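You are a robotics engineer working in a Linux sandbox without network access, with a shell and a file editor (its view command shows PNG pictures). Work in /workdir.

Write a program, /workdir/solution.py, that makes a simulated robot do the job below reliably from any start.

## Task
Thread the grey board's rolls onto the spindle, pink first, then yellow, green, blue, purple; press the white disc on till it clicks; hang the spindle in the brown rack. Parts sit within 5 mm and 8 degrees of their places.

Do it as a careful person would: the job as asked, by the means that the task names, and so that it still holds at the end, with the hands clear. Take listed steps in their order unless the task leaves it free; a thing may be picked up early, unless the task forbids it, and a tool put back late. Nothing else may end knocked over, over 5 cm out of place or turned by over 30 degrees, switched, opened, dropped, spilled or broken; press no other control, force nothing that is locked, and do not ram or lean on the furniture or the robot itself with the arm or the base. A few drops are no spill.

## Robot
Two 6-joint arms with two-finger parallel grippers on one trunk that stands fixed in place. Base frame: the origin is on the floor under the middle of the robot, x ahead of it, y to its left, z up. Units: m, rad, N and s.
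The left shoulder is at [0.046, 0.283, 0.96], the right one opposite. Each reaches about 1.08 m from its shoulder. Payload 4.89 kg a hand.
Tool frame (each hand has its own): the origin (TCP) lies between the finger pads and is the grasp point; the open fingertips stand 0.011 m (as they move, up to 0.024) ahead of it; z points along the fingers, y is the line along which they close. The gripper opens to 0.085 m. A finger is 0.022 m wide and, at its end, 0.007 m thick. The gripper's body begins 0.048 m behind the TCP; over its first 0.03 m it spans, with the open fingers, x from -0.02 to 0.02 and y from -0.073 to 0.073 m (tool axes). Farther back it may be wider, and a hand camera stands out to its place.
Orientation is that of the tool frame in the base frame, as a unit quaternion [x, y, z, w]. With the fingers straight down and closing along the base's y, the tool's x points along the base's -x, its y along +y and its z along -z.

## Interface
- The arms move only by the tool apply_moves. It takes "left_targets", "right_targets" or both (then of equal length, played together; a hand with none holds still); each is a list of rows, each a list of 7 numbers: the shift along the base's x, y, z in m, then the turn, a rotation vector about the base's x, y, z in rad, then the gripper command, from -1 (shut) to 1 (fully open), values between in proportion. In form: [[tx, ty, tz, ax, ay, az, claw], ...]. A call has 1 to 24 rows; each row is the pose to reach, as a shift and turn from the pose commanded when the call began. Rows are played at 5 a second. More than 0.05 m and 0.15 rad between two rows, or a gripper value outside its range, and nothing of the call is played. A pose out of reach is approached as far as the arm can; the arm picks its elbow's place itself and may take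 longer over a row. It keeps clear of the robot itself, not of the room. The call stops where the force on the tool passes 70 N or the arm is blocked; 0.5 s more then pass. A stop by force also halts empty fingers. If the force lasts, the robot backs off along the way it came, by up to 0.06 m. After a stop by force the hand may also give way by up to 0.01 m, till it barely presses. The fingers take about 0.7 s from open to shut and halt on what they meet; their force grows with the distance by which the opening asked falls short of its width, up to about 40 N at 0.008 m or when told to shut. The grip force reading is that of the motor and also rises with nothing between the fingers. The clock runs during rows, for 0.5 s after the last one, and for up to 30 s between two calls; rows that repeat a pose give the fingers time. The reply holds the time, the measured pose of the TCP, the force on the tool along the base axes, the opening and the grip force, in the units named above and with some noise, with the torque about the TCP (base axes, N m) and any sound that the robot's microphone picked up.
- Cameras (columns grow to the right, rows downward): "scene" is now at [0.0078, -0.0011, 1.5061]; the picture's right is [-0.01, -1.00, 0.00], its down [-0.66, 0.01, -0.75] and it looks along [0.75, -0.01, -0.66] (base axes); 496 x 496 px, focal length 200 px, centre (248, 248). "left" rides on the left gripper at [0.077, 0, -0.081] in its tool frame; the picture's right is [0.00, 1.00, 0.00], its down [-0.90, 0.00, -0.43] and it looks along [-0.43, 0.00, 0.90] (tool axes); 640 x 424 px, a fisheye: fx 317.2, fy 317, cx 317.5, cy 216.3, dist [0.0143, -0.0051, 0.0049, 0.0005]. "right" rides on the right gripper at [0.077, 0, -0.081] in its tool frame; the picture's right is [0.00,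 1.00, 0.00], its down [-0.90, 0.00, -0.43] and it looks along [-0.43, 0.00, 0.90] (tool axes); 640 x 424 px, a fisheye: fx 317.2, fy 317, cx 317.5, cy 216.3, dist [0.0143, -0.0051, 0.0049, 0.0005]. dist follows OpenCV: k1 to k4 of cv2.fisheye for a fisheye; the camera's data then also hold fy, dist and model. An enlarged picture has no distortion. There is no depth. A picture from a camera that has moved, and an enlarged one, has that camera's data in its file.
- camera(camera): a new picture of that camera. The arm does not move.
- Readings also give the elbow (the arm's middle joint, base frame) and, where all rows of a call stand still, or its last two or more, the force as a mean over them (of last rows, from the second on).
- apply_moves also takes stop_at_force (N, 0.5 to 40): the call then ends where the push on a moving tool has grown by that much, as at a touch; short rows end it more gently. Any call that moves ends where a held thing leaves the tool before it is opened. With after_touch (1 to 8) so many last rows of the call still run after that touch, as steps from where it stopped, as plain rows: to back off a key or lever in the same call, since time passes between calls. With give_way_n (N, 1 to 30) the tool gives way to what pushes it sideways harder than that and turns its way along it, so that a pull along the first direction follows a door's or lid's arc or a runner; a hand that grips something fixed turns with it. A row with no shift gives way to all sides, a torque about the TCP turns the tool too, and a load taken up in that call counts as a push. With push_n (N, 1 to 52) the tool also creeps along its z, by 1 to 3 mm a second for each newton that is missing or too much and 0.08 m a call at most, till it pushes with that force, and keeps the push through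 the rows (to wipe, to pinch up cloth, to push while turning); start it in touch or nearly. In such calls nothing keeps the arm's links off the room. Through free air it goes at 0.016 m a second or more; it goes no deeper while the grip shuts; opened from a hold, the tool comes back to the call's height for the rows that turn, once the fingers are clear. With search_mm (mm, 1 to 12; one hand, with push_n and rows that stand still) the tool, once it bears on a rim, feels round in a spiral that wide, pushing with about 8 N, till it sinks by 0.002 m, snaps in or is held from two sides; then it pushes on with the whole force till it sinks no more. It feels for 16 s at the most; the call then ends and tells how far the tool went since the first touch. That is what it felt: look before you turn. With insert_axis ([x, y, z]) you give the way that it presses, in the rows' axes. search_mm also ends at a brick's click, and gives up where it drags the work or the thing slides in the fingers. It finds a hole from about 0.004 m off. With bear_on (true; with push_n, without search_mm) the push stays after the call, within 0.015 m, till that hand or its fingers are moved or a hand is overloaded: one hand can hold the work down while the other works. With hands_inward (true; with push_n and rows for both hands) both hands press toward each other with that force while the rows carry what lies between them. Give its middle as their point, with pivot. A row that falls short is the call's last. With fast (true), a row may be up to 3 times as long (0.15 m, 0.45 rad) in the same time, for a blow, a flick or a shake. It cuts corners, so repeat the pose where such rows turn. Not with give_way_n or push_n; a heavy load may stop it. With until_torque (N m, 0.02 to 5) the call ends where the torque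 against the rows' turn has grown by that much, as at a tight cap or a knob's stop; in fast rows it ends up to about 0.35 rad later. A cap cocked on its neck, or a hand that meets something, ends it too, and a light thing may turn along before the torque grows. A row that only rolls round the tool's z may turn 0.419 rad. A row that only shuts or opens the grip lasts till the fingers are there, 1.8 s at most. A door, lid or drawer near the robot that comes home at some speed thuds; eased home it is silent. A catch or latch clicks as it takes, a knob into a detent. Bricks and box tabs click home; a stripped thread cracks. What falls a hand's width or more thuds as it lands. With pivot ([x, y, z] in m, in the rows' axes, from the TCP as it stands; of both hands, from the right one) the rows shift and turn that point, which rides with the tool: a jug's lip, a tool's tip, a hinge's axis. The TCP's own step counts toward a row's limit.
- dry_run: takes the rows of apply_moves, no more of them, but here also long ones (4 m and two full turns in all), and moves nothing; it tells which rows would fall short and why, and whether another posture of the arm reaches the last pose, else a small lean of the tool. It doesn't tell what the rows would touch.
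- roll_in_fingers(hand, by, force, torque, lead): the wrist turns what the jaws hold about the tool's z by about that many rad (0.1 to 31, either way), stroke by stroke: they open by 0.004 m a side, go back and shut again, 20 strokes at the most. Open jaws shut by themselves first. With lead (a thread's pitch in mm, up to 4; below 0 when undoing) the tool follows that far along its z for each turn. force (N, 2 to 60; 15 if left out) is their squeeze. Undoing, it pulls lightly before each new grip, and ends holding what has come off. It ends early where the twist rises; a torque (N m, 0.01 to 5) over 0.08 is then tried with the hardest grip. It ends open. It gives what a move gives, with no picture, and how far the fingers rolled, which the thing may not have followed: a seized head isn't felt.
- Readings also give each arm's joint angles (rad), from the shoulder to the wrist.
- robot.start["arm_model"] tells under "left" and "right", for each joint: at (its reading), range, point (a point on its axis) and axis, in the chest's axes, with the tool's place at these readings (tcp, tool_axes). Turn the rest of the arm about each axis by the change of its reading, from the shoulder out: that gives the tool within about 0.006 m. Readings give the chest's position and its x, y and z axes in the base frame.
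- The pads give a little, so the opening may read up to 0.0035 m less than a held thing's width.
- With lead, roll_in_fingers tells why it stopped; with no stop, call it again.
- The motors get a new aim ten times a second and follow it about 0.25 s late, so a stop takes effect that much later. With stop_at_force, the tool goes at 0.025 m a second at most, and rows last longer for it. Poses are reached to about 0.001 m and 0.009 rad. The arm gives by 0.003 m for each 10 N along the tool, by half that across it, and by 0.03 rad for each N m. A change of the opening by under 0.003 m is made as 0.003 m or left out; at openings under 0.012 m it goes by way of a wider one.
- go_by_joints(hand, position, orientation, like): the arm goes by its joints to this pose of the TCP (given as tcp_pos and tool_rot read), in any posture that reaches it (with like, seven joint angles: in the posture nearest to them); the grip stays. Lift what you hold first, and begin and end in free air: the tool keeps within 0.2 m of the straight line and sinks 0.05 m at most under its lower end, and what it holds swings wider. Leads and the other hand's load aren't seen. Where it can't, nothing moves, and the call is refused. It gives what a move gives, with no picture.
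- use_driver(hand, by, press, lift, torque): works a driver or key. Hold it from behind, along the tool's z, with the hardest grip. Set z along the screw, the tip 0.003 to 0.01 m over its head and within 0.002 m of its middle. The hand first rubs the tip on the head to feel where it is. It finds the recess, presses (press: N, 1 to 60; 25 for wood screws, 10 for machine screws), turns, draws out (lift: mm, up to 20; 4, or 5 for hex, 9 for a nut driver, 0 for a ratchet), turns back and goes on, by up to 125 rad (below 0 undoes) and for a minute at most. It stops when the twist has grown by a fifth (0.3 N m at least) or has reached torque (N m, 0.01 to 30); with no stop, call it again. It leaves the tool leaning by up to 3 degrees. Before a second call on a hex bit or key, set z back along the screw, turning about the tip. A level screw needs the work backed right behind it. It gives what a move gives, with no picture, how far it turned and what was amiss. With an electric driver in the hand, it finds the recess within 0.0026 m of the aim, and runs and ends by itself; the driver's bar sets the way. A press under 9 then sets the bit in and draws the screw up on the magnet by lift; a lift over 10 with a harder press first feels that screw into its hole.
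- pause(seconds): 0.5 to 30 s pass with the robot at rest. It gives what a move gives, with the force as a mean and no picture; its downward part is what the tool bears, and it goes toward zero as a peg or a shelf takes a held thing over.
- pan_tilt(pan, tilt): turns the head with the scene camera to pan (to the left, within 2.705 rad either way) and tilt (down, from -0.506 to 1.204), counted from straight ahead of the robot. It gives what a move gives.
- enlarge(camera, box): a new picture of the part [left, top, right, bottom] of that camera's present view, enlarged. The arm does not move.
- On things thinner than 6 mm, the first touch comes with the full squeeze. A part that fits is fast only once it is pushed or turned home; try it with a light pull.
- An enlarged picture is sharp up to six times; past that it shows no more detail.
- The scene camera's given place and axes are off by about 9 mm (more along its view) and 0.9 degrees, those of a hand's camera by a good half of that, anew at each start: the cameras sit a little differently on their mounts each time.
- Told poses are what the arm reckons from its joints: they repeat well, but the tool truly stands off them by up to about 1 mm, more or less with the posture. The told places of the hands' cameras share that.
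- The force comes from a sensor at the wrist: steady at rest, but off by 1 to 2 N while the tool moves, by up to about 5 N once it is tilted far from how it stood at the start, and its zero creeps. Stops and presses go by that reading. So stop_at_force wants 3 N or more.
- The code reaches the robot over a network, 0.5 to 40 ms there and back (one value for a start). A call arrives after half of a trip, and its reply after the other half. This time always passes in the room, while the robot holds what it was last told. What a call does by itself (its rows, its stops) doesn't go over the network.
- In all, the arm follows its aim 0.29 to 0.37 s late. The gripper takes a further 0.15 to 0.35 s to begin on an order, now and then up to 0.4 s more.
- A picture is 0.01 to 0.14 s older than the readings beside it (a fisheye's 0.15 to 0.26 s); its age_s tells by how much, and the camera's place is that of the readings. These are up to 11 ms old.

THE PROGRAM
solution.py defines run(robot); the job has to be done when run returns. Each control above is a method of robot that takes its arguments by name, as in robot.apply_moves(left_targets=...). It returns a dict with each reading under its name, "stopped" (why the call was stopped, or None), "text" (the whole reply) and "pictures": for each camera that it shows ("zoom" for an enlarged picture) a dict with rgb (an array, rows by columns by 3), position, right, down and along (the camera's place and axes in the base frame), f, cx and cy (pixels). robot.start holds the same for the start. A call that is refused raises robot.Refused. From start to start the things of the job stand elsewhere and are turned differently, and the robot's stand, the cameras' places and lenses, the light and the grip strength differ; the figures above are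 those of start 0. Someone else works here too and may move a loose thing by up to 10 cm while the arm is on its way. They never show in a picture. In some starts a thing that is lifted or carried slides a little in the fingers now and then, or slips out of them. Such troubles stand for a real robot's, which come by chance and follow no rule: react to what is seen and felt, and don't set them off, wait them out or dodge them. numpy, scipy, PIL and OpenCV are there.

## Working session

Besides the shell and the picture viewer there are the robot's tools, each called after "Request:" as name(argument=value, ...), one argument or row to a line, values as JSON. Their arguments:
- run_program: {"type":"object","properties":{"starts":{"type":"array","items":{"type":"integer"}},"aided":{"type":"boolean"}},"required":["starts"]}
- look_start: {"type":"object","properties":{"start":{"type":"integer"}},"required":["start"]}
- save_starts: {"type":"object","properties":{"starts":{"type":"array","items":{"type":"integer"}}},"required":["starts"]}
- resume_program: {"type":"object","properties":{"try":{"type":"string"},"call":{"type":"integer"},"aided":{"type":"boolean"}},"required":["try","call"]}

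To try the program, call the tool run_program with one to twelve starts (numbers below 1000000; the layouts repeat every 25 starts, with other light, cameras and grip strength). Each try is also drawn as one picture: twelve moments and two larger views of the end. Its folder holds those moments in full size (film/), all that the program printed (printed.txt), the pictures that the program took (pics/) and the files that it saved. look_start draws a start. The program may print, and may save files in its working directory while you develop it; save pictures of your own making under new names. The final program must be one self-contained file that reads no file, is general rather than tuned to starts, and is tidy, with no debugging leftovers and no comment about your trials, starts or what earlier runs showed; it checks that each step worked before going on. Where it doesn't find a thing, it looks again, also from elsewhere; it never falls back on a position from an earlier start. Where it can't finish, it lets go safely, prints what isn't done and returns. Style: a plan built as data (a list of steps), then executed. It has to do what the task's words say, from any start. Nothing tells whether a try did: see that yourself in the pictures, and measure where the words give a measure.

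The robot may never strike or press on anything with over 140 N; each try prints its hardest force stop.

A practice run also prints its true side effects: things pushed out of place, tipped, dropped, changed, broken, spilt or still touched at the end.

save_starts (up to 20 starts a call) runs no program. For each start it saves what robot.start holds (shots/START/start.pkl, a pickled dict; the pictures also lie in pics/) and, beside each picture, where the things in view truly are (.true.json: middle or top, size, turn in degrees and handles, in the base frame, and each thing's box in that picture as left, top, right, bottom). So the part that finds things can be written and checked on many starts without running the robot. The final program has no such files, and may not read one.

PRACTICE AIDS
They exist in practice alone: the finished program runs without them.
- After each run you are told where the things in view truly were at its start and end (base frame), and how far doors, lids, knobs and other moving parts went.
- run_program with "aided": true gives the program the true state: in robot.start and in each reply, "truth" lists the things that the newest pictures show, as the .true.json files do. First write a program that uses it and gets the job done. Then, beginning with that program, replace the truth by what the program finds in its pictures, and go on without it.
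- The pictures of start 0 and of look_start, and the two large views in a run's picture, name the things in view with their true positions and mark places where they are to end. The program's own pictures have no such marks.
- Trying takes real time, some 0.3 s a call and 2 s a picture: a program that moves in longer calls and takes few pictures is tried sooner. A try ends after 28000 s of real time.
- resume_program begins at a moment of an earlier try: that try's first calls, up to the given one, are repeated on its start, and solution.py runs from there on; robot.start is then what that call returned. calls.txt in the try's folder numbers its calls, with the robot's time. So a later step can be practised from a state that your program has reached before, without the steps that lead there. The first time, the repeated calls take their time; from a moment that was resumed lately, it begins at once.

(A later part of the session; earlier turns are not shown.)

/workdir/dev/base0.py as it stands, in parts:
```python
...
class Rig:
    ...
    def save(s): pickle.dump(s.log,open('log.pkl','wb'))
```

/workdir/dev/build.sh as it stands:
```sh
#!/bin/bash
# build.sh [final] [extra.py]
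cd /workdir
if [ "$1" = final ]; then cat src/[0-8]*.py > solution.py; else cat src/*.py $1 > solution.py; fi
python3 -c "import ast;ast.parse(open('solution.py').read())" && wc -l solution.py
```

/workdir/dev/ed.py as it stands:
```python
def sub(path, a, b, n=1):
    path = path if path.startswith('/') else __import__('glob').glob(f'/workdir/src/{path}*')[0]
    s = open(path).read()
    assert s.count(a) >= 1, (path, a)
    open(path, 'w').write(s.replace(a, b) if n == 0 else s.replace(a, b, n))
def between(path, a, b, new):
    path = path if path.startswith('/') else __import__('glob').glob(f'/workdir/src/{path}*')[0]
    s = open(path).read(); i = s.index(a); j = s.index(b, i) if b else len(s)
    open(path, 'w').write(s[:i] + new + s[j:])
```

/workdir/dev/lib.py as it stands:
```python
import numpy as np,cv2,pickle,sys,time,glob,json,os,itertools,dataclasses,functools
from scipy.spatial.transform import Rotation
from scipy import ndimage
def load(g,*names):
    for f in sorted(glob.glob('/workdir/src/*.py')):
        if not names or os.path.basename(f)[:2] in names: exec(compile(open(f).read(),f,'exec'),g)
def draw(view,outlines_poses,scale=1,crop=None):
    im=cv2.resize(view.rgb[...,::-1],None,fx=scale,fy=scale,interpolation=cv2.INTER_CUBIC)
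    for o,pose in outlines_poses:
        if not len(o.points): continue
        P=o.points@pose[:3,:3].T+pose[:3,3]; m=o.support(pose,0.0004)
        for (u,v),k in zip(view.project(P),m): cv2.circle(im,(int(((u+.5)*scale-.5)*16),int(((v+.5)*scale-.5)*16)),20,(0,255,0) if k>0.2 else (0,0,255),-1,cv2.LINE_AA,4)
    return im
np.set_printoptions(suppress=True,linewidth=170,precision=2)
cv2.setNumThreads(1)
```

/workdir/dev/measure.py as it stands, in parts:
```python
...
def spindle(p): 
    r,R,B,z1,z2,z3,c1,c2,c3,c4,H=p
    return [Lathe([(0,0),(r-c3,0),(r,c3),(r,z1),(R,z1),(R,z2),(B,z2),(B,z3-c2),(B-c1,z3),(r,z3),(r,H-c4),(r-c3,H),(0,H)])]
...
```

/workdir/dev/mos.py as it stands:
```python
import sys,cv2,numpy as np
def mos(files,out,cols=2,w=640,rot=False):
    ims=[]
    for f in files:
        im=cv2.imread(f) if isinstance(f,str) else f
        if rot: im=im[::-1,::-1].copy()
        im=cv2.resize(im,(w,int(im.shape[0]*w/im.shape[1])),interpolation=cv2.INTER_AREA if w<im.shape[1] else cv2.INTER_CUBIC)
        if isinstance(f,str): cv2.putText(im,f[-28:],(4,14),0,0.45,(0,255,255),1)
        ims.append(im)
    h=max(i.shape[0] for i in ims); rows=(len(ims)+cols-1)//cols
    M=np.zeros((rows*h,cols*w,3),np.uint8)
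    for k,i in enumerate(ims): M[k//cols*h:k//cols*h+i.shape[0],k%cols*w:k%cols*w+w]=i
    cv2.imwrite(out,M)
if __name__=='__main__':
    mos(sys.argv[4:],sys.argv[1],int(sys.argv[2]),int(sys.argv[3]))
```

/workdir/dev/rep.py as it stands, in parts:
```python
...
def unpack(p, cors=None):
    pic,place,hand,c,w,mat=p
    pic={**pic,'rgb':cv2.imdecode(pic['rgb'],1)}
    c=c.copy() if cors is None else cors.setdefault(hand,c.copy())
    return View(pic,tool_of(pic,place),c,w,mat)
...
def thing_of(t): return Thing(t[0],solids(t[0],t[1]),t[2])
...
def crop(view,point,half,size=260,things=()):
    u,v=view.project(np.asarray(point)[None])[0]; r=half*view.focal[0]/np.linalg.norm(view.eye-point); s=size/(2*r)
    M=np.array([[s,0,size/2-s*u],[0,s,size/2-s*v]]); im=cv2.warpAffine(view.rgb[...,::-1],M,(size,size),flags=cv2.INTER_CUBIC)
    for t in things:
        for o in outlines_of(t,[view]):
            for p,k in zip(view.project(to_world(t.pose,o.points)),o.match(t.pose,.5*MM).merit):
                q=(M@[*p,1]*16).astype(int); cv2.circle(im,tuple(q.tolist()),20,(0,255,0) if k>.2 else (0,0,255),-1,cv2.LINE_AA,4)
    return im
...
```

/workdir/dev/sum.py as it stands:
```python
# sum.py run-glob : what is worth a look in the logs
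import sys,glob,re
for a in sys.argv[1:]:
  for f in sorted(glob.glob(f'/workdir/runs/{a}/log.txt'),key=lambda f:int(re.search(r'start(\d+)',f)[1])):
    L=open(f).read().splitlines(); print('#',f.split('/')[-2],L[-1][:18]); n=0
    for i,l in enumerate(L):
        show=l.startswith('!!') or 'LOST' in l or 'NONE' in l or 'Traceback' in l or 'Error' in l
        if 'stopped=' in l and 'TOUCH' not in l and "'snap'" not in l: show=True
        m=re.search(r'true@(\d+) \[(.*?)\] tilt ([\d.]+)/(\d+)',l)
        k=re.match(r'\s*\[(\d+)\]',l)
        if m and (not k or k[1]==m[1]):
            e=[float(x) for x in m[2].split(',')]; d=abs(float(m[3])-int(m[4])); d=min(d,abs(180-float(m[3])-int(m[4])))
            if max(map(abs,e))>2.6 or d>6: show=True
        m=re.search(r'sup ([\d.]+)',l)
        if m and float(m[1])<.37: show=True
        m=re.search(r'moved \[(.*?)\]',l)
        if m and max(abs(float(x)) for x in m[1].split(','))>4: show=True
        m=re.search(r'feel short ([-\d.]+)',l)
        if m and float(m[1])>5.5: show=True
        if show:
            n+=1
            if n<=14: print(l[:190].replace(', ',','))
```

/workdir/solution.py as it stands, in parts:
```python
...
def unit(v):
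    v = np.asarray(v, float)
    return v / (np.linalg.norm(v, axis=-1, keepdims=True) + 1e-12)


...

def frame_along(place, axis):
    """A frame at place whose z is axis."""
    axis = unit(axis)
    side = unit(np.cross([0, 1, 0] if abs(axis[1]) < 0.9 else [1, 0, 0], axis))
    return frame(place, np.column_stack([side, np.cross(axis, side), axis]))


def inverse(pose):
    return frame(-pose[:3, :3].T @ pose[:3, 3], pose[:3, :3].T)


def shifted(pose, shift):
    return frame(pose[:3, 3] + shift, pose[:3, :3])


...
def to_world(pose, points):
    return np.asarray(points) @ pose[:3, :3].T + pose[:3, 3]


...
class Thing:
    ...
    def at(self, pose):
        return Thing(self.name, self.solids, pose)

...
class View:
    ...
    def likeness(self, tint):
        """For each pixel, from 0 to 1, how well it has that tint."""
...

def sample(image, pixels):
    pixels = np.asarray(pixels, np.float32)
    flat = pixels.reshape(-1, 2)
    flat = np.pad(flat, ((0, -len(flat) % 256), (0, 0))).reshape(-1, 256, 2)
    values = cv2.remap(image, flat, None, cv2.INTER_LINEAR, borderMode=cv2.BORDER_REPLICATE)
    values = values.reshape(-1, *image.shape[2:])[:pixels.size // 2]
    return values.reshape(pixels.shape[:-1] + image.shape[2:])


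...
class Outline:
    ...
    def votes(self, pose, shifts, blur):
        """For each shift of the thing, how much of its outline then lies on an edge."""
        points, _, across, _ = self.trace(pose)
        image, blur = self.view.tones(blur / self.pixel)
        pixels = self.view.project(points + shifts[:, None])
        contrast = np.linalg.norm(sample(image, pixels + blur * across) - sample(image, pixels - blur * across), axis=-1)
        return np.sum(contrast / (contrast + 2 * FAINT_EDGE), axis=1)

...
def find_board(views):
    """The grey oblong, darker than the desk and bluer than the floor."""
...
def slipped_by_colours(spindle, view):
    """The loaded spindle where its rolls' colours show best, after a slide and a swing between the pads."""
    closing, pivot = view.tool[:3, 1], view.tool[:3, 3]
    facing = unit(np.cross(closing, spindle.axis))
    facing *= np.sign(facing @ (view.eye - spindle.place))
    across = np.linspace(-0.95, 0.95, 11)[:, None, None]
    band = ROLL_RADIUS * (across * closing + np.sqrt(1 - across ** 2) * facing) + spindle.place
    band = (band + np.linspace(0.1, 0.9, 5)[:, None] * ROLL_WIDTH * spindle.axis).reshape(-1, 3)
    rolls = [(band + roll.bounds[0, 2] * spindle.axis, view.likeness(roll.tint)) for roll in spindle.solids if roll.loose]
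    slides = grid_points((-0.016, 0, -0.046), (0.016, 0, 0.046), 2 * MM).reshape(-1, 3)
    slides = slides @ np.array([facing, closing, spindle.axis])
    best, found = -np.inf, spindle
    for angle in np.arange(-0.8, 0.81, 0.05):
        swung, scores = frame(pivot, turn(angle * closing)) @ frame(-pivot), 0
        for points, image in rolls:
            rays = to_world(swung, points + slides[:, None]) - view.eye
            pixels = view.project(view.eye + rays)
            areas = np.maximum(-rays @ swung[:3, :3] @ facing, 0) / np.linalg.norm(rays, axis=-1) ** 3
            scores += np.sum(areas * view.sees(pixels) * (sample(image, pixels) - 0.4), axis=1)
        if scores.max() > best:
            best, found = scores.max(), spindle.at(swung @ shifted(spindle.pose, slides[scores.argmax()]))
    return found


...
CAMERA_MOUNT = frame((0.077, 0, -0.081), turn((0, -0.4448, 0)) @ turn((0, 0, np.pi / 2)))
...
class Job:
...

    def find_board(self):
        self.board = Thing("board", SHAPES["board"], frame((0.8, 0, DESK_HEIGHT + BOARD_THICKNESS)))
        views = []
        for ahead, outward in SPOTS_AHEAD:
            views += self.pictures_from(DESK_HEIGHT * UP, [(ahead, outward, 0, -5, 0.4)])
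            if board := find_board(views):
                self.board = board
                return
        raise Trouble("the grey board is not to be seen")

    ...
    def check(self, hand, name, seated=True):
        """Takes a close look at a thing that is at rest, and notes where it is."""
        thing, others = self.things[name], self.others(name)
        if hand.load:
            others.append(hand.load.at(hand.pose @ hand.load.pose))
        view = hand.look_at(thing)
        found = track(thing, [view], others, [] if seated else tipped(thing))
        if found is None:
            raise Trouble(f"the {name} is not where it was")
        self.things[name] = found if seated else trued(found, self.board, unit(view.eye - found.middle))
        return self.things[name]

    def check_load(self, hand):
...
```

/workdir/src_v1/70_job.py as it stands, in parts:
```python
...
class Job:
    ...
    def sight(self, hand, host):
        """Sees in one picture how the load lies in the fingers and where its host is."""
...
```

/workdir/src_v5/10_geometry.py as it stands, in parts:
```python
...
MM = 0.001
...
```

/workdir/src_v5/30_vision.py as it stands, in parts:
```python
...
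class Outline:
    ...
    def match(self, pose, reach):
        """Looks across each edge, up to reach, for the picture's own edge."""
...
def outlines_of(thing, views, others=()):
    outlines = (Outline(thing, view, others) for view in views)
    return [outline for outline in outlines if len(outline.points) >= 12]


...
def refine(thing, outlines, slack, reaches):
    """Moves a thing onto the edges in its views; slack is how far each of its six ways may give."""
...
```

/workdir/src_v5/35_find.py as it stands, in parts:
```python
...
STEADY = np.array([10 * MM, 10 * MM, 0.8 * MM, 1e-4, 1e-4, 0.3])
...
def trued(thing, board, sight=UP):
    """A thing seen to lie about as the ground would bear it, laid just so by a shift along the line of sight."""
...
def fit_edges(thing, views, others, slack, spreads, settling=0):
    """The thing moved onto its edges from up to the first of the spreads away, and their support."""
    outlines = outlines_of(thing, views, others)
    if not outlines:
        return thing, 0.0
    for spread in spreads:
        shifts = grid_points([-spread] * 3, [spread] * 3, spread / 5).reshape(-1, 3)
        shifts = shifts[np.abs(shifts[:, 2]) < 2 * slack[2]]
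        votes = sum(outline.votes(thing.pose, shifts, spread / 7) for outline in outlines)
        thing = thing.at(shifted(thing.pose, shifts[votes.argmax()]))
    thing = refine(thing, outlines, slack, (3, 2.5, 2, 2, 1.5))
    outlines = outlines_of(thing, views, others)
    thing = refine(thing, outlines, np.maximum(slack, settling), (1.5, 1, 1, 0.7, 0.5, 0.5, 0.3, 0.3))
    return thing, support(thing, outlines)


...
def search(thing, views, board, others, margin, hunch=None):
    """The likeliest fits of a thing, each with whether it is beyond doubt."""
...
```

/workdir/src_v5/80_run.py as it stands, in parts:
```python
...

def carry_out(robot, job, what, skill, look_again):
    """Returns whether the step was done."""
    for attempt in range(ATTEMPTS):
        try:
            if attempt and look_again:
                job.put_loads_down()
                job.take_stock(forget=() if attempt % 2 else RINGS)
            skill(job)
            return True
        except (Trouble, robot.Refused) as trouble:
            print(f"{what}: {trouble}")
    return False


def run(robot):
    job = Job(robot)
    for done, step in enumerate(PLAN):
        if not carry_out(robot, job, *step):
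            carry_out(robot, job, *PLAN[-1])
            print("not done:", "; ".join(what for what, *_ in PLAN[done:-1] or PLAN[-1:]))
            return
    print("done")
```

Request:
run_program(
  starts=[107,113,110,109,139,112],
  aided=true,
)

```text
start 107: the program ran to its end; ended at 709 s after 290 calls; force stops 0; side effects: none; picture: runs/035_start107/film.png
truly, at the start (base frame, m): walnut tape rack middle [0.929, -0.325, 0.79], turned 110.0 degrees; wooden spindle middle [0.739, -0.145, 0.816], turned -78.0 degrees; pink washi roll middle [0.693, 0.095, 0.766], turned -54.0 degrees; yellow washi roll middle [0.752, -0.217, 0.766], turned -7.0 degrees; green washi roll middle [0.917, 0.033, 0.764], turned -178.0 degrees; blue washi roll middle [0.818, -0.172, 0.766], turned -161.0 degrees; purple washi roll middle [0.715, -0.059, 0.766], turned -125.0 degrees; end disc middle [0.895, -0.112, 0.763], turned -175.0 degrees; grey craft board middle [0.796, -0.14, 0.761], turned -88.0 degrees; double-sided tape roll middle [0.988, -0.488, 0.754], turned 177.0 degrees; wide script tape roll middle [1.025, -0.401, 0.77], turned -121.0 degrees
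truly, at the end (base frame, m): walnut tape rack middle [0.93, -0.325, 0.79], turned 110.0 degrees; wooden spindle middle [0.932, -0.325, 0.803], turned -162.0 degrees; pink washi roll middle [0.943, -0.357, 0.801], turned -167.0 degrees; yellow washi roll middle [0.938, -0.343, 0.801], turned 23.0 degrees; green washi roll middle [0.933, -0.328, 0.802], turned 20.0 degrees; blue washi roll middle [0.928, -0.314, 0.803], turned 29.0 degrees; purple washi roll middle [0.923, -0.3, 0.804], turned -161.0 degrees; end disc middle [0.918, -0.286, 0.805], turned 21.0 degrees
truly, parts that move: bead page marker turns from -100 (shut) to 100 (open) degrees: 0.4 at the start, 0.4 to 0.4 on the way, 0.4 at the end; bead page marker turns from -100 (shut) to 100 (open) degrees: 0.4 at the start, 0.4 to 0.4 on the way, 0.4 at the end; bead page marker turns from -100 (shut) to 100 (open) degrees: 0.4 at the start, 0.4 to 0.4 on the way, 0.4 at the end; squared page turns from 0 (shut) to 180 (open) degrees: 180 at the start, 180 to 180 on the way, 180 at the end; journal front cover turns from 0 (shut) to 180 (open) degrees: 180 at the start, 180 to 180 on the way, 180 at the end; checked page turns from 0 (shut) to 180 (open) degrees: -0 at the start, -0 to -0 on the way, -0 at the end; tea-stained page turns from 0 (shut) to 180 (open) degrees: -0 at the start, -0 to -0 on the way, -0 at the end; page marker knot turns from -85 (shut) to 85 (open) degrees: -0 at the start, -0 to -0 on the way, -0 at the end
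thread the blue roll: (put in) blue
hang the spindle in the rack: (put in) spindle
done

start 113: the program ran to its end; ended at 797 s after 304 calls; force stops 0; side effects: none; picture: runs/035_start113/film.png
truly, at the start (base frame, m): walnut tape rack middle [0.875, -0.129, 0.791], turned 161.0 degrees; wooden spindle middle [0.628, -0.224, 0.807], turned -155.0 degrees; pink washi roll middle [0.637, -0.003, 0.766], turned -169.0 degrees; yellow washi roll middle [0.712, -0.039, 0.766], turned 178.0 degrees; green washi roll middle [0.737, 0.233, 0.766], turned 57.0 degrees; blue washi roll middle [0.626, -0.097, 0.764], turned 3.0 degrees; purple washi roll middle [0.685, 0.139, 0.766], turned 147.0 degrees; end disc middle [0.868, 0.05, 0.763], turned -11.0 degrees; pen cap middle [0.899, 0.29, 0.756], turned -88.0 degrees; black journal pen middle [0.897, 0.344, 0.755], turned -88.0 degrees; grey craft board middle [0.752, -0.025, 0.761], turned -90.0 degrees
truly, at the end (base frame, m): walnut tape rack middle [0.88, -0.127, 0.791], turned 162.0 degrees; wooden spindle middle [0.882, -0.126, 0.805], turned -114.0 degrees; pink washi roll middle [0.914, -0.137, 0.799], turned -131.0 degrees; yellow washi roll middle [0.9, -0.132, 0.801], turned 62.0 degrees; green washi roll middle [0.883, -0.127, 0.803], turned 80.0 degrees; blue washi roll middle [0.869, -0.122, 0.805], turned 14.0 degrees; purple washi roll middle [0.854, -0.117, 0.807], turned 78.0 degrees; end disc middle [0.843, -0.114, 0.809], turned -109.0 degrees
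truly, parts that move: bead page marker turns from -100 (shut) to 100 (open) degrees: 0.4 at the start, 0.4 to 0.4 on the way, 0.4 at the end; bead page marker turns from -100 (shut) to 100 (open) degrees: 0.4 at the start, 0.4 to 0.4 on the way, 0.4 at the end; bead page marker turns from -100 (shut) to 100 (open) degrees: 0.4 at the start, 0.4 to 0.4 on the way, 0.4 at the end; squared page turns from 0 (shut) to 180 (open) degrees: 180 at the start, 180 to 180 on the way, 180 at the end; journal front cover turns from 0 (shut) to 180 (open) degrees: 180 at the start, 180 to 180 on the way, 180 at the end
stand the spindle in the board's socket: (put in) spindle
thread the green roll: (put in) green
done

start 110: the program ran to its end; ended at 971 s after 370 calls; force stops 0; side effects: none; picture: runs/035_start110/film.png
truly, at the start (base frame, m): walnut tape rack middle [0.847, -0.31, 0.791], turned -107.0 degrees; wooden spindle middle [0.657, -0.427, 0.816], turned -149.0 degrees; pink washi roll middle [0.646, -0.06, 0.766], turned -48.0 degrees; yellow washi roll middle [0.778, -0.458, 0.766], turned 88.0 degrees; green washi roll middle [0.848, 0.014, 0.766], turned -177.0 degrees; blue washi roll middle [0.652, -0.237, 0.766], turned -114.0 degrees; purple washi roll middle [0.785, 0.031, 0.766], turned -2.0 degrees; end disc middle [0.749, -0.263, 0.763], turned -16.0 degrees; grey craft board middle [0.745, -0.202, 0.761], turned -91.0 degrees
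truly, at the end (base frame, m): walnut tape rack middle [0.847, -0.31, 0.791], turned -107.0 degrees; wooden spindle middle [0.848, -0.31, 0.805], turned -17.0 degrees; pink washi roll middle [0.839, -0.341, 0.804], turned -18.0 degrees; yellow washi roll middle [0.843, -0.326, 0.804], turned 162.0 degrees; green washi roll middle [0.847, -0.311, 0.804], turned -17.0 degrees; blue washi roll middle [0.852, -0.296, 0.804], turned -17.0 degrees; purple washi roll middle [0.856, -0.282, 0.804], turned 162.0 degrees; end disc middle [0.86, -0.27, 0.805], turned -17.0 degrees
truly, parts that move: bead page marker turns from -100 (shut) to 100 (open) degrees: 0.4 at the start, 0.4 to 0.4 on the way, 0.4 at the end; bead page marker turns from -100 (shut) to 100 (open) degrees: 0.4 at the start, 0.4 to 0.4 on the way, 0.4 at the end; bead page marker turns from -100 (shut) to 100 (open) degrees: 0.4 at the start, 0.4 to 0.4 on the way, 0.4 at the end; squared page turns from 0 (shut) to 180 (open) degrees: 180 at the start, 180 to 180 on the way, 180 at the end; journal front cover turns from 0 (shut) to 180 (open) degrees: 180 at the start, 180 to 180 on the way, 180 at the end; checked page turns from 0 (shut) to 180 (open) degrees: -0 at the start, -0 to -0 on the way, -0 at the end; tea-stained page turns from 0 (shut) to 180 (open) degrees: -0 at the start, -0 to -0 on the way, -0 at the end; blue page turns from 0 (shut) to 180 (open) degrees: -0 at the start, -0 to -0 on the way, -0 at the end
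stand the spindle in the board's socket: (put in) spindle
thread the green roll: (put in) green
hang the spindle in the rack: (put in) spindle
done

start 109: the program ran to its end; ended at 772 s after 306 calls; force stops 0; side effects: none; picture: runs/035_start109/film.png
truly, at the start (base frame, m): walnut tape rack middle [0.897, -0.093, 0.791], turned 68.0 degrees; wooden spindle middle [0.769, 0.231, 0.816], turned 24.0 degrees; pink washi roll middle [0.683, 0.239, 0.766], turned 140.0 degrees; yellow washi roll middle [0.689, -0.214, 0.766], turned -124.0 degrees; green washi roll middle [0.915, 0.226, 0.766], turned 70.0 degrees; blue washi roll middle [0.702, -0.294, 0.766], turned -67.0 degrees; purple washi roll middle [0.766, -0.163, 0.766], turned -41.0 degrees; end disc middle [0.75, -0.007, 0.763], turned 144.0 degrees
truly, at the end (base frame, m): walnut tape rack middle [0.897, -0.093, 0.791], turned 68.0 degrees; wooden spindle middle [0.897, -0.092, 0.805], turned 158.0 degrees; pink washi roll middle [0.91, -0.061, 0.804], turned 158.0 degrees; yellow washi roll middle [0.904, -0.074, 0.804], turned -22.0 degrees; green washi roll middle [0.898, -0.091, 0.804], turned 158.0 degrees; blue washi roll middle [0.892, -0.105, 0.804], turned -22.0 degrees; purple washi roll middle [0.887, -0.119, 0.804], turned -22.0 degrees; end disc middle [0.882, -0.13, 0.805], turned 158.0 degrees
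truly, parts that move: bead page marker turns from -100 (shut) to 100 (open) degrees: 0.4 at the start, 0.4 to 0.4 on the way, 0.4 at the end; bead page marker turns from -100 (shut) to 100 (open) degrees: 0.4 at the start, 0.4 to 0.4 on the way, 0.4 at the end; bead page marker turns from -100 (shut) to 100 (open) degrees: 0.4 at the start, 0.4 to 0.4 on the way, 0.4 at the end; squared page turns from 0 (shut) to 180 (open) degrees: 180 at the start, 180 to 180 on the way, 180 at the end; journal front cover turns from 0 (shut) to 180 (open) degrees: 180 at the start, 180 to 180 on the way, 180 at the end
thread the yellow roll: (put in) yellow
thread the green roll: (put in) green
done

start 139: the program ran to its end; ended at 1108 s after 439 calls; force stops 0; side effects: none; picture: runs/035_start139/film.png
truly, at the start (base frame, m): walnut tape rack middle [0.907, -0.282, 0.791], turned 62.0 degrees; wooden spindle middle [1.052, -0.167, 0.766], turned 89.0 degrees; pink washi roll middle [0.732, 0.066, 0.766], turned 73.0 degrees; yellow washi roll middle [0.95, -0.407, 0.766], turned 126.0 degrees; green washi roll middle [0.778, -0.15, 0.766], turned -27.0 degrees; blue washi roll middle [0.765, -0.473, 0.766], turned -120.0 degrees; purple washi roll middle [0.848, -0.03, 0.766], turned -9.0 degrees; end disc middle [0.732, -0.275, 0.763], turned -69.0 degrees
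truly, at the end (base frame, m): walnut tape rack middle [0.907, -0.282, 0.791], turned 62.0 degrees; wooden spindle middle [0.907, -0.283, 0.805], turned 152.0 degrees; pink washi roll middle [0.891, -0.313, 0.804], turned 152.0 degrees; yellow washi roll middle [0.898, -0.299, 0.804], turned 152.0 degrees; green washi roll middle [0.906, -0.284, 0.804], turned 152.0 degrees; blue washi roll middle [0.913, -0.27, 0.804], turned -28.0 degrees; purple washi roll middle [0.92, -0.257, 0.804], turned -28.0 degrees; end disc middle [0.926, -0.246, 0.805], turned 152.0 degrees
truly, parts that move: bead page marker turns from -100 (shut) to 100 (open) degrees: 0.4 at the start, 0.4 to 0.4 on the way, 0.4 at the end; bead page marker turns from -100 (shut) to 100 (open) degrees: 0.4 at the start, 0.4 to 0.4 on the way, 0.4 at the end; bead page marker turns from -100 (shut) to 100 (open) degrees: 0.4 at the start, 0.4 to 0.4 on the way, 0.4 at the end; squared page turns from 0 (shut) to 180 (open) degrees: 180 at the start, 180 to 180 on the way, 180 at the end; journal front cover turns from 0 (shut) to 180 (open) degrees: 180 at the start, 180 to 180 on the way, 180 at the end
stand the spindle in the board's socket: (put in) spindle
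thread the pink roll: (put in) pink
thread the purple roll: the fingers did not close on the purple
set the white disc on: (put in) disc
done

start 112: the program ran to its end; ended at 1125 s after 430 calls; force stops 0; side effects: none; picture: runs/035_start112/film.png
truly, at the start (base frame, m): walnut tape rack middle [0.848, -0.147, 0.791], turned 47.0 degrees; wooden spindle middle [0.651, -0.051, 0.816], turned 0.0 degrees; pink washi roll middle [0.692, 0.209, 0.766], turned 114.0 degrees; yellow washi roll middle [0.865, -0.266, 0.766], turned -161.0 degrees; green washi roll middle [0.69, -0.199, 0.766], turned -171.0 degrees; blue washi roll middle [0.782, -0.263, 0.766], turned -18.0 degrees; purple washi roll middle [0.868, 0.141, 0.764], turned 81.0 degrees; end disc middle [0.851, 0.016, 0.763], turned 65.0 degrees; grey craft board middle [0.744, -0.077, 0.761], turned -89.0 degrees; black journal pen middle [0.897, 0.294, 0.755], turned -88.0 degrees; pen cap middle [0.899, 0.24, 0.756], turned -88.0 degrees
truly, at the end (base frame, m): walnut tape rack middle [0.849, -0.148, 0.791], turned 46.0 degrees; wooden spindle middle [0.849, -0.148, 0.805], turned 136.0 degrees; pink washi roll middle [0.871, -0.125, 0.804], turned 136.0 degrees; yellow washi roll middle [0.86, -0.136, 0.804], turned 136.0 degrees; green washi roll middle [0.85, -0.147, 0.804], turned -44.0 degrees; blue washi roll middle [0.839, -0.158, 0.804], turned 136.0 degrees; purple washi roll middle [0.829, -0.169, 0.804], turned -44.0 degrees; end disc middle [0.82, -0.177, 0.805], turned -44.0 degrees
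truly, parts that move: bead page marker turns from -100 (shut) to 100 (open) degrees: 0.4 at the start, 0.4 to 0.4 on the way, 0.4 at the end; bead page marker turns from -100 (shut) to 100 (open) degrees: 0.4 at the start, 0.4 to 0.4 on the way, 0.4 at the end; bead page marker turns from -100 (shut) to 100 (open) degrees: 0.4 at the start, 0.4 to 0.4 on the way, 0.4 at the end; squared page turns from 0 (shut) to 180 (open) degrees: 180 at the start, 180 to 180 on the way, 180 at the end; journal front cover turns from 0 (shut) to 180 (open) degrees: 180 at the start, 180 to 180 on the way, 180 at the end
stand the spindle in the board's socket: (put in) spindle
thread the pink roll: (put in) pink
thread the yellow roll: (put in) yellow
set the white disc on: (put in) disc
hang the spindle in the rack: (put in) spindle
done
```

```bash
cd /workdir; python3 dev/sum.py '035_start*' | grep -v "DROP\|put in\|feel short" | cut -c1-150; awk '/hang the spindle/{f=1} f' runs/035_start113/log.txt | cut -c1-150
```

```text
# 035_start107 cpu 99 calls 290 [
  [103] track#14 green sup 0.72 n2 moved [-1.8,0.3,4.7] turned 1.5 true@103 [-0.6,-0.0,-0.9] tilt 1.3/1 
# 035_start109 cpu 77 calls 306 [
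  [286] track#45 spindle sup 0.46 n1 moved [6.3,2.4,-0.1] turned 0.0 true@286 [6.5,2.4,1.8] tilt 0.0/0 
# 035_start110 cpu 272 calls 370 
  [78] track#11 socket sup 0.35 n6 moved [0.9,0.2,0.0] turned 1.8  
  [305] apply_moves stopped=None {'heard': 'thud'}
  search spindle [0.28,0.27,0.24,0.23] at [857.2,-312.1,806.2] true@334 [-121.8,-4.1,35.2] tilt 90.1/90
  [347] track#52 spindle sup 0.24 n7 moved [-8.9,1.3,7.5] turned 179.0 true@347 [-130.7,-2.8,42.6] tilt 90.4/90 LOST
  [361] track#54 spindle sup 0.57 n4 moved [0.5,4.5,4.0] turned 8.5 true@361 [0.2,-0.4,-0.0] tilt 90.4/90 
# 035_start112 cpu 158 calls 430 
  [167] apply_moves stopped=None {'heard': 'thud'}
  [294] apply_moves stopped=None {'heard': 'thud'}
  [376] apply_moves stopped=None {'heard': 'thud'}
  [420] track#64 spindle sup 0.49 n4 moved [4.1,1.1,-3.8] turned 7.7 true@420 [-0.0,-0.5,-1.1] tilt 89.7/89 
# 035_start113 cpu 94 calls 304 [
!! [55-56] SHIFT blue [-3.0,1.0,-1.0] yaw 1.0 tilt 16
!! [92-93] SHIFT rack [5.0,2.0,0.0] yaw 1.0 tilt 7
!! [92-93] SHIFT pink [4.0,-1.0,0.0] yaw 1.0 tilt 0
!! [92-93] SHIFT yellow [4.0,-1.0,0.0] yaw 1.0 tilt 0
!! [92-93] SHIFT blue [3.0,-1.0,0.0] yaw 0.0 tilt 15
!! [92-93] SHIFT purple [2.0,0.0,0.0] yaw 0.0 tilt 0
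!! [92-93] SHIFT disc [3.0,2.0,0.0] yaw 1.0 tilt 0
  [112] track#15 pink sup 0.66 n2 moved [4.2,-0.1,-1.0] turned 0.2 true@112 [-0.5,0.4,-1.3] tilt 0.2/0 
  [133] track#19 yellow sup 0.73 n2 moved [4.6,-0.0,-1.2] turned 0.1 true@133 [-0.0,0.5,-1.5] tilt 0.1/0 
  [189] track#24 rack sup 0.45 n6 moved [5.4,1.9,-0.0] turned 0.2 true@189 [0.1,-0.6,-0.9] tilt 6.9/7 
# 035_start139 cpu 147 calls 439 
!! [66-67] SHIFT blue [-2.0,-3.0,0.0] yaw -1.0 tilt 0
  [67] apply_moves stopped=None {'heard': 'thud'}
!! [273-274] SHIFT purple [-37.0,52.0,0.0] yaw 2.0 tilt 0
!! [277] TROUBLE the fingers did not close on the purple
  [311] track#46 purple sup 0.04 n6 moved [-9.9,11.0,3.7] turned 16.9 true@311 [26.1,-41.7,4.0] tilt 16.9/0 LOST
== [281] hang the spindle in the rack
  grasp spindle right lean 60 cost 0.00
  [284] grip right 65.0 -> 65.2 0.1N
  [288] track#47 spindle sup 0.46 n1 moved [6.4, 1.3, -1.7] turned 0.0 true@288 [6.5, 1.4, 0.2] tilt 0.0/0 
  [290] feel short -0.5 off [0.1, 0.7, -0.4] F [-0.9, 1.8, 0.1]
  [291] grip right 35.0 -> 42.8 46.0N
  [295] track#48 spindle sup 0.48 n4 moved [3.2, -1.7, -2.3] turned 6.2 true@295 [-1.0, -1.0, -1.8] tilt 84.1/84 
  [296] track#49 rack sup 0.52 n1 moved [-1.1, -0.3, -1.0] turned 0.0 true@296 [-0.9, -0.9, -1.9] tilt 6.9/7 
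  [298] feel short 0.4 off [0.4, 1.1, 0.3] F [-0.9, 1.4, 1.8]
  [299] grip right 51.8 -> 51.9 0.1N
  [301] track#50 spindle sup 0.60 n1 moved [0.3, 1.1, 0.5] turned 0.1 true@301 [-1.1, -0.8, -2.0] tilt 83.5/83 
== [301] take the hands away
cpu 94 calls 304 [[-1.8, 4.3, -0.1, -9.5, -4.7, -2.1, -2.4], [1.8, -3.2, 4.4, -4.3, 5.3, 2.3, -1.1]]
```

```bash
cd /workdir; awk '/\[4[0-9]\]|== \[5/{f=1} /thread the pink/{exit} f' runs/035_start113/log.txt | grep -v "track#[3-9] \|search\|SHIFT [pybd]" | cut -c1-150; sed -n 90,95p runs/035_start113/calls.txt; cd runs; python3 ../dev/mos.py /tmp/m.jpg 3 420 035_start113/dbg_1[12]_* 035_start113/dbg_47* 035_start109/dbg_45* 035_start113/dbg_1[34]_*
```

```text
  [43] track#1 socket sup 0.38 n6 moved [0.2, -0.1, 0.8] turned 0.8  
== [43] stand the spindle in the board's socket
  grasp spindle right lean -25 cost 0.00
  [46] grip right 49.0 -> 49.1 0.0N
  [49] track#2 spindle sup 0.55 n6 moved [0.8, 0.8, 0.3] turned 0.4 true@49 [0.0, 0.2, -0.2] tilt 0.4/0 
  [51] feel short -0.2 off [0.3, 0.4, -0.3] F [-0.4, -0.7, 0.6]
  [52] grip right 19.0 -> 26.7 46.0N
!! DROP spindle at [661.5, -121.2, 850.6]
  [56] grip right 38.7 -> 38.4 0.0N
!! [56] TROUBLE (put in) spindle
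  [59] grip right 85.0 -> 84.8 0.1N
  [84] track#10 socket sup 0.37 n6 moved [-0.8, 0.1, -0.1] turned 0.6  
== [84] stand the spindle in the board's socket
  grasp spindle right lean -65 cost 0.20
  [86] grip right 49.0 -> 48.9 0.1N
  [90] track#11 spindle sup 0.52 n6 moved [-0.6, 0.5, 0.5] turned 0.1 true@90 [-1.3, -0.6, 0.1] tilt 94.8/95 
  [92] feel short -0.3 off [0.7, 0.5, 0.2] F [0.1, -0.4, 0.9]
!! [92-93] SHIFT rack [5.0, 2.0, 0.0] yaw 1.0 tilt 7
  [93] grip right 19.0 -> 26.7 45.6N
  [98] track#12 spindle sup 0.51 n23 moved [1.1, -0.9, -0.6] turned 0.6 true@98 [0.4, -1.2, -2.0] tilt 0.5/0 
  [99] track#13 socket sup 0.45 n1 moved [3.5, -0.3, -1.0] turned 0.0  
  [101] feel short 1.6 off [-0.2, 0.4, 1.6] F [-0.1, 0.2, 3.8]
  [102] grip right 35.7 -> 36.0 0.0N
  [104] track#14 spindle sup 0.48 n1 moved [-0.2, 0.0, 1.6] turned 0.0 true@104 [-0.2, -0.6, 0.4] tilt 0.0/0 
90 271.8 s enlarge
91 273.8 s apply_moves
92 278.9 s apply_moves
93 281.5 s apply_moves
94 283.1 s apply_moves
95 288.7 s apply_moves
```

View /tmp/m.jpg

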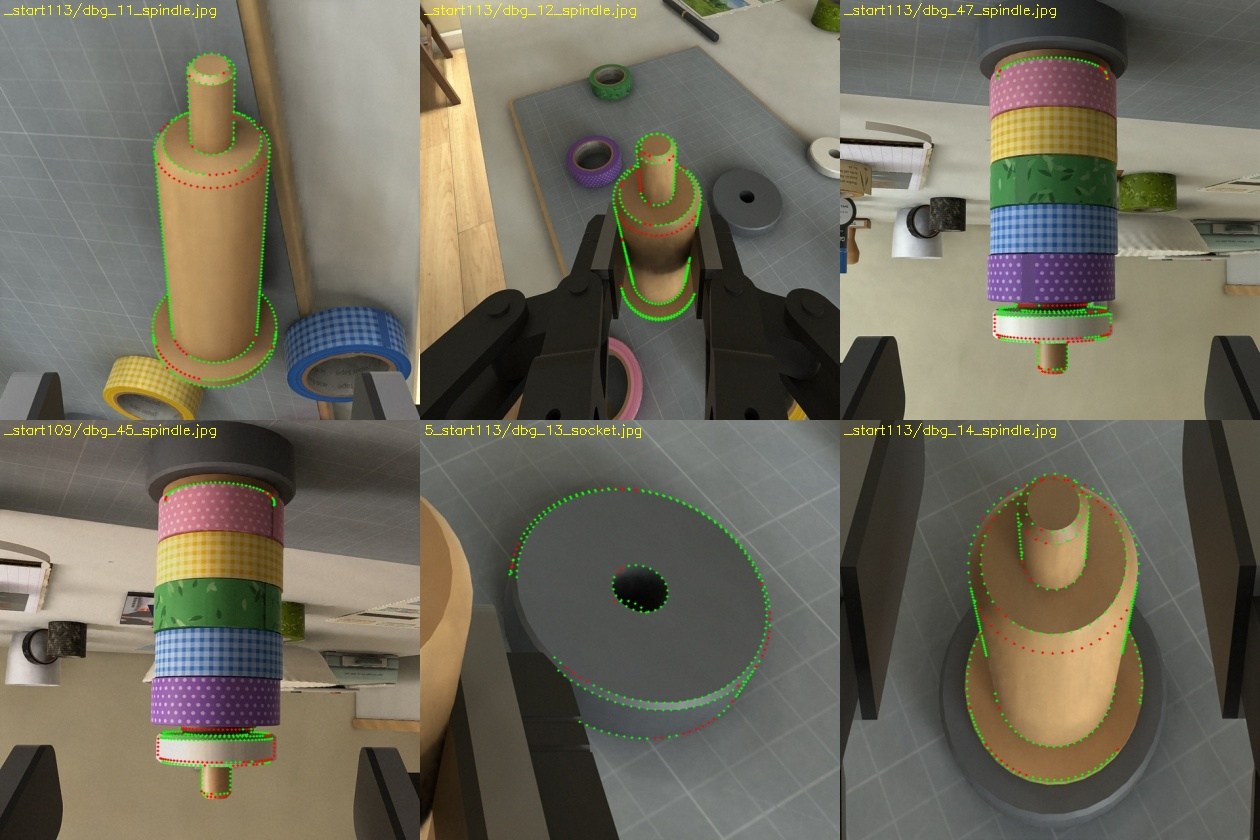

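```bash
cd /workdir; python3 - <<'E'
import glob,re
for f in sorted(glob.glob('runs/0[23]*/log.txt')):
    L=open(f).read().split('== ')
    for s in L:
        if re.match(r'\[\d+\] hang',s):
            m=re.search(r'spindle sup ([\d.]+) n1 moved .*?true@\d+ \[(.*?)\]',s)
            if m:
                e=[float(x) for x in m[2].split(',')]; print(f[5:8],m[1],round((e[0]**2+e[1]**2)**.5,1),end=' | ')
            break
E
```

```text
021 0.50 1.2 | 021 0.51 0.6 | 021 0.49 0.7 | 021 0.50 1.6 | 021 0.49 1.7 | 021 0.49 1.4 | 022 0.54 0.6 | 022 0.49 1.2 | 022 0.42 5.5 | 022 0.49 1.1 | 022 0.49 0.5 | 023 0.50 1.7 | 023 0.53 0.9 | 023 0.48 0.9 | 023 0.49 1.3 | 023 0.51 1.3 | 023 0.51 1.1 | 024 0.54 1.0 | 024 0.54 0.9 | 024 0.51 0.1 | 024 0.51 1.3 | 025 0.52 0.9 | 025 0.45 6.6 | 031 0.51 0.1 | 031 0.51 0.6 | 031 0.53 1.0 | 031 0.53 1.0 | 032 0.60 0.7 | 032 0.53 0.8 | 032 0.53 1.6 | 032 0.56 0.7 | 033 0.46 7.4 | 033 0.57 0.8 | 034 0.54 0.5 | 034 0.55 1.2 | 034 0.57 1.8 | 034 0.51 0.5 | 034 0.53 1.2 | 034 0.52 0.6 | 034 0.53 1.3 | 034 0.52 0.5 | 035 0.52 1.1 | 035 0.46 6.9 | 035 0.56 1.4 | 035 0.54 1.1 | 035 0.46 6.6 | 035 0.56 0.2 | 
```

```bash
cd /workdir/dev; export OMP_NUM_THREADS=1 OPENBLAS_NUM_THREADS=1; cat > t_two.py <<'E'
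from rep import *
from multiprocessing import Pool
def one(f):
    D=pickle.load(open(f,'rb')); out=[]
    for n,p,ts,alts,_,tr in D['tracks']:
        if len(alts) or not tr or ts[0][0]=='socket': continue
        v=unpack(p); c=np.array(tr[1]['centre']); t0=thing_of(ts[0]); others=[thing_of(x) for x in ts[2:]]
        if np.linalg.norm(t0.middle-c)>.012: continue
        a=fit_edges(t0,[v],others,STEADY,[5*MM]); b=fit_edges(t0,[v],others,STEADY,[])
        out.append((f.split('/')[-2]+f'#{n}',ts[0][0]+str(ts[0][1]),[(h,np.linalg.norm((r.middle-c)[:2])*1000,abs(r.middle-c)[2]*1000) for r,h in (a,b,max(a,b,key=lambda x:x[1]))]))
    return out
if __name__=='__main__':
    fs=[f for a in sys.argv[1:] for f in sorted(glob.glob(f'/workdir/runs/{a}/dbg.pkl'))]
    with Pool(2) as p: R=sum(p.map(one,fs,1),[])
    A=np.array([r[2] for r in R]); print(len(A))
    for i,n in enumerate(('vote','direct','better')): print(n,A[:,i].mean(0),(A[:,i,1]>2.2).sum(),(A[:,i,2]>2.6).sum())
    for r in R:
        if r[2][0][1]>2.5 or r[2][2][1]>2.5: print(r[0],r[1],np.round(r[2],2).tolist())
E
python3 t_two.py '02[2-5]*' '03[1-5]*' | cut -c1-150
```

```text
821
vote [0.61 0.85 0.66] 6 5
direct [0.61 0.83 0.62] 5 1
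better [0.61 0.84 0.66] 4 5
022_start15#31 spindle7 [[0.42, 6.4, 0.29], [0.42, 6.33, 0.31], [0.42, 6.33, 0.31]]
025_start63#82 spindle7 [[0.45, 7.36, 0.4], [0.45, 7.3, 0.41], [0.45, 7.3, 0.41]]
033_start47#72 spindle7 [[0.46, 7.49, 1.05], [0.55, 1.15, 0.7], [0.55, 1.15, 0.7]]
035_start109#45 spindle7 [[0.46, 6.91, 1.81], [0.54, 0.42, 1.45], [0.54, 0.42, 1.45]]
035_start113#47 spindle7 [[0.46, 6.68, 0.2], [0.46, 6.63, 0.21], [0.46, 6.68, 0.2]]
```

```bash
cd /workdir/dev; export OMP_NUM_THREADS=1 OPENBLAS_NUM_THREADS=1; cat > e.py <<'E'
from ed import *
sub('35','''    thing = refine(thing, outlines, slack, (3, 2.5, 2, 2, 1.5))
    outlines = outlines_of(thing, views, others)
''','''    if spreads:
        thing = refine(thing, outlines, slack, (3, 2.5, 2, 2, 1.5))
        outlines = outlines_of(thing, views, others)
''')
E
python3 e.py; python3 t_two.py '02[2-5]*' '03[1-5]*' | cut -c1-150
```

```text
821
vote [0.61 0.85 0.66] 6 5
direct [0.59 0.83 0.61] 5 1
better [0.61 0.84 0.66] 5 5
022_start15#31 spindle7 [[0.42, 6.4, 0.29], [0.35, 3.79, 1.51], [0.42, 6.4, 0.29]]
025_start63#82 spindle7 [[0.45, 7.36, 0.4], [0.39, 4.73, 1.52], [0.45, 7.36, 0.4]]
033_start47#72 spindle7 [[0.46, 7.49, 1.05], [0.4, 0.76, 1.6], [0.46, 7.49, 1.05]]
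035_start109#45 spindle7 [[0.46, 6.91, 1.81], [0.53, 0.42, 1.45], [0.53, 0.42, 1.45]]
035_start113#47 spindle7 [[0.46, 6.68, 0.2], [0.37, 4.36, 1.24], [0.46, 6.68, 0.2]]
```

```bash
cd /workdir/dev; cp ../src_v5/35_find.py ../src/35_find.py; cat > e.py <<'E'
from ed import *
sub('70','''        self.things[name] = found if seated else trued(found, self.board, unit(view.eye - found.middle))
        return self.things[name]
''','''        sight = unit(view.eye - found.middle)
        if not seated:
            found = trued(found, self.board, sight)
        elif sight[2] < 0.4:   # a look from the side tells little of the distance
            found = found.at(shifted(found.pose, (thing.middle - found.middle) @ sight * sight))
        self.things[name] = found
        return found
''')
E
python3 e.py; cat > t_x.py <<'E'
from rep import *
import collections
S=collections.defaultdict(list)
for f in sorted(glob.glob('/workdir/runs/03[3-5]*/dbg.pkl')):
    for n,p,ts,alts,_,tr in pickle.load(open(f,'rb'))['tracks']:
        if len(alts) or not tr or ts[0][0]=='socket': continue
        t0,t=thing_of(ts[0]),thing_of(ts[1]); c=np.array(tr[1]['centre']); eye=to_world(p[1]@CAMERA_MOUNT,p[3][:3]); s=unit(eye-t.middle)
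        if s[2]<.4: S[ts[0][0]+str(ts[0][1])].append((s[2],np.linalg.norm(t.middle-c)*1e3,np.linalg.norm(t.middle+(t0.middle-t.middle)@s*s-c)*1e3))
for k,a in S.items(): print(k,len(a),np.mean(a,0),np.max(a,0))
E
python3 t_x.py; cd ..; dev/build.sh final; python3 -m pyflakes solution.py 2>&1 | head; awk 'length>120{print FILENAME": "FNR": "length}' src/[0-8]*.py; python3 - <<'E'
import ast,re
s=open('/workdir/solution.py').read(); t=ast.parse(s)
names=set()
for n in ast.walk(t):
    if isinstance(n,(ast.FunctionDef,ast.ClassDef)): names.add(n.name)
for n in t.body:
    if isinstance(n,ast.Assign):
        for x in ast.walk(n.targets[0]):
            if isinstance(x,ast.Name): names.add(x.id)
print([n for n in names if len(re.findall(r'\b'+n+r'\b',s))<2])
print(set(re.findall(r'self\.(\w+) *=',s))-{a for a in re.findall(r'\.(\w+)\b(?! *=[^=])',s)})
L=s.split('\n')
for i,l in enumerate(L):
    if l.startswith('# ------') and (L[i-1] or L[i-2] or not L[i-3]): print('spacing',i+1,l[-30:])
E
```

```text
spindle7 16 [0.13 2.4  1.27] [0.17 7.56 2.69]
1699 solution.py
python3.13: No module named pyflakes
src/30_vision.py: 141: 121
src/35_find.py: 320: 122
['run', 'frame_along']
set()
```

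```bash
cd /workdir/dev; grep -l frame_along *.py ../src/*; cat > e.py <<'E'
from ed import *
between('10','def frame_along','def inverse','')
sub('30','''        contrast = np.linalg.norm(sample(image, pixels + blur * across) - sample(image, pixels - blur * across), axis=-1)
''','''        jump = sample(image, pixels + blur * across) - sample(image, pixels - blur * across)
        contrast = np.linalg.norm(jump, axis=-1)
''')
sub('35','''    rolls = [(band + roll.bounds[0, 2] * spindle.axis, view.likeness(roll.tint)) for roll in spindle.solids if roll.loose]
''','''    rolls = [(band + roll.bounds[0, 2] * spindle.axis, view.likeness(roll.tint))
             for roll in spindle.solids if roll.loose]
''')
E
python3 e.py; cd ..; dev/build.sh final; tail -c 200 solution.py | cat -A | tail -4; python3 -c "
from PIL import Image
im=Image.open('runs/035_start113/film.png'); print(im.size); w,h=im.size; im.crop((0,int(h*.55),w,h)).convert('RGB').save('/tmp/m.jpg',quality=85)"
```

```text
measure.py
../src/10_geometry.py
1694 solution.py
            return$
    print("done")$
$
$
(1280, 1000)
```

View /tmp/m.jpg

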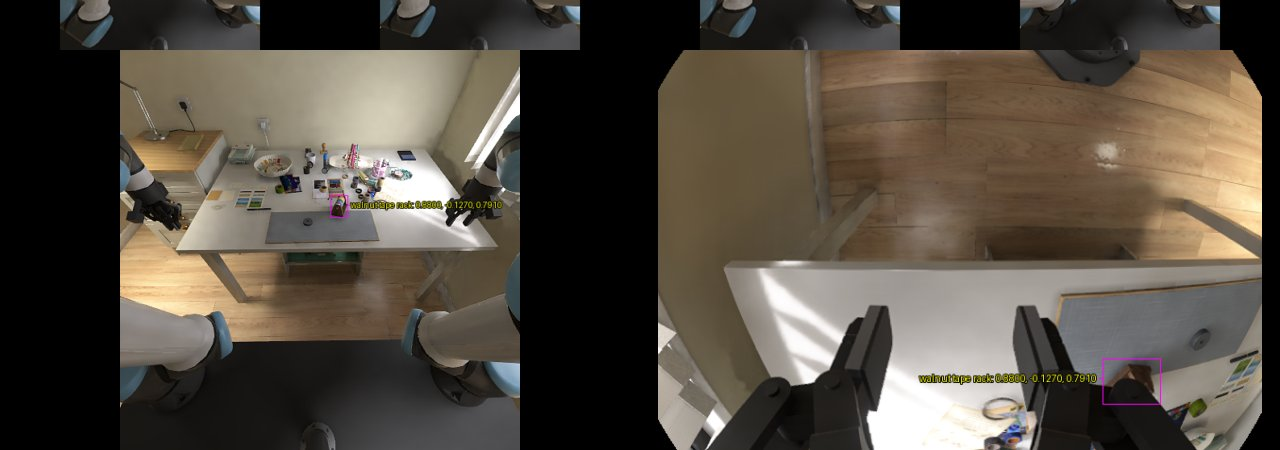

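```bash
cd /workdir/dev; cat > e.py <<'E'
from ed import *
sub('30','''((0, -len(flat) % 256), (0, 0))''','''((0, 256 - len(flat) % 256), (0, 0))''')
sub('30','''def sample(image, pixels):
''','''def sample(image, pixels):
    """The image's values at any array of pixel places."""
''')
sub('70','''    def find_board(self):
''','''    def find_board(self):
        """Looks down on the desk from one spot after another; till it is found, a stand-in keeps the hands high."""
''')
sub('80','def carry_out(robot, job, what','def carry_out(job, what')
sub('80','carry_out(robot, job, *','carry_out(job, *',0)
sub('80','''        except (Trouble, robot.Refused) as trouble:
''','''        except Exception as trouble:   # a refused call or a fit that breaks down is met like any other Trouble
''')
p='/workdir/src/80_run.py'; s=open(p).read().rstrip('\n')+'\n'; open(p,'w').write(s)
E
python3 e.py; cd ..; dev/build.sh final; awk 'length>120{print FNR": "length}' solution.py; grep -n -i "debug\|truth\|start [0-9]\|trial\|open(\|pickle" solution.py; tail -36 solution.py; cp solution.py final_v1.py; rm -rf src_v6; cp -r src src_v6
```

```text
1694 solution.py

PLAN = [  # what is done, the skill that does it, and whether a new look round comes before another attempt
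    ("find the grey board", Job.find_board, False),
    ("find the things", Job.take_stock, False),
    ("stand the spindle in the board's socket", Job.stand_spindle, True),
    *[(f"thread the {colour} roll", functools.partial(Job.thread, colour=colour), True) for colour in COLOURS],
    ("set the white disc on", Job.set_disc_on, True),
    ("press the disc till it clicks", Job.press_disc, True),
    ("hang the spindle in the rack", Job.hang_spindle, True),
    ("take the hands away", Job.clear_hands, False),
]
ATTEMPTS = 6


def carry_out(job, what, skill, look_again):
    """Returns whether the step was done."""
    for attempt in range(ATTEMPTS):
        try:
            if attempt and look_again:
                job.put_loads_down()
                job.take_stock(forget=() if attempt % 2 else RINGS)
            skill(job)
            return True
        except Exception as trouble:   # a refused call or a fit that breaks down is met like any other Trouble
            print(f"{what}: {trouble}")
    return False


def run(robot):
    job = Job(robot)
    for done, step in enumerate(PLAN):
        if not carry_out(job, *step):
            carry_out(job, *PLAN[-1])
            print("not done:", "; ".join(what for what, *_ in PLAN[done:-1] or PLAN[-1:]))
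            return
    print("done")
```

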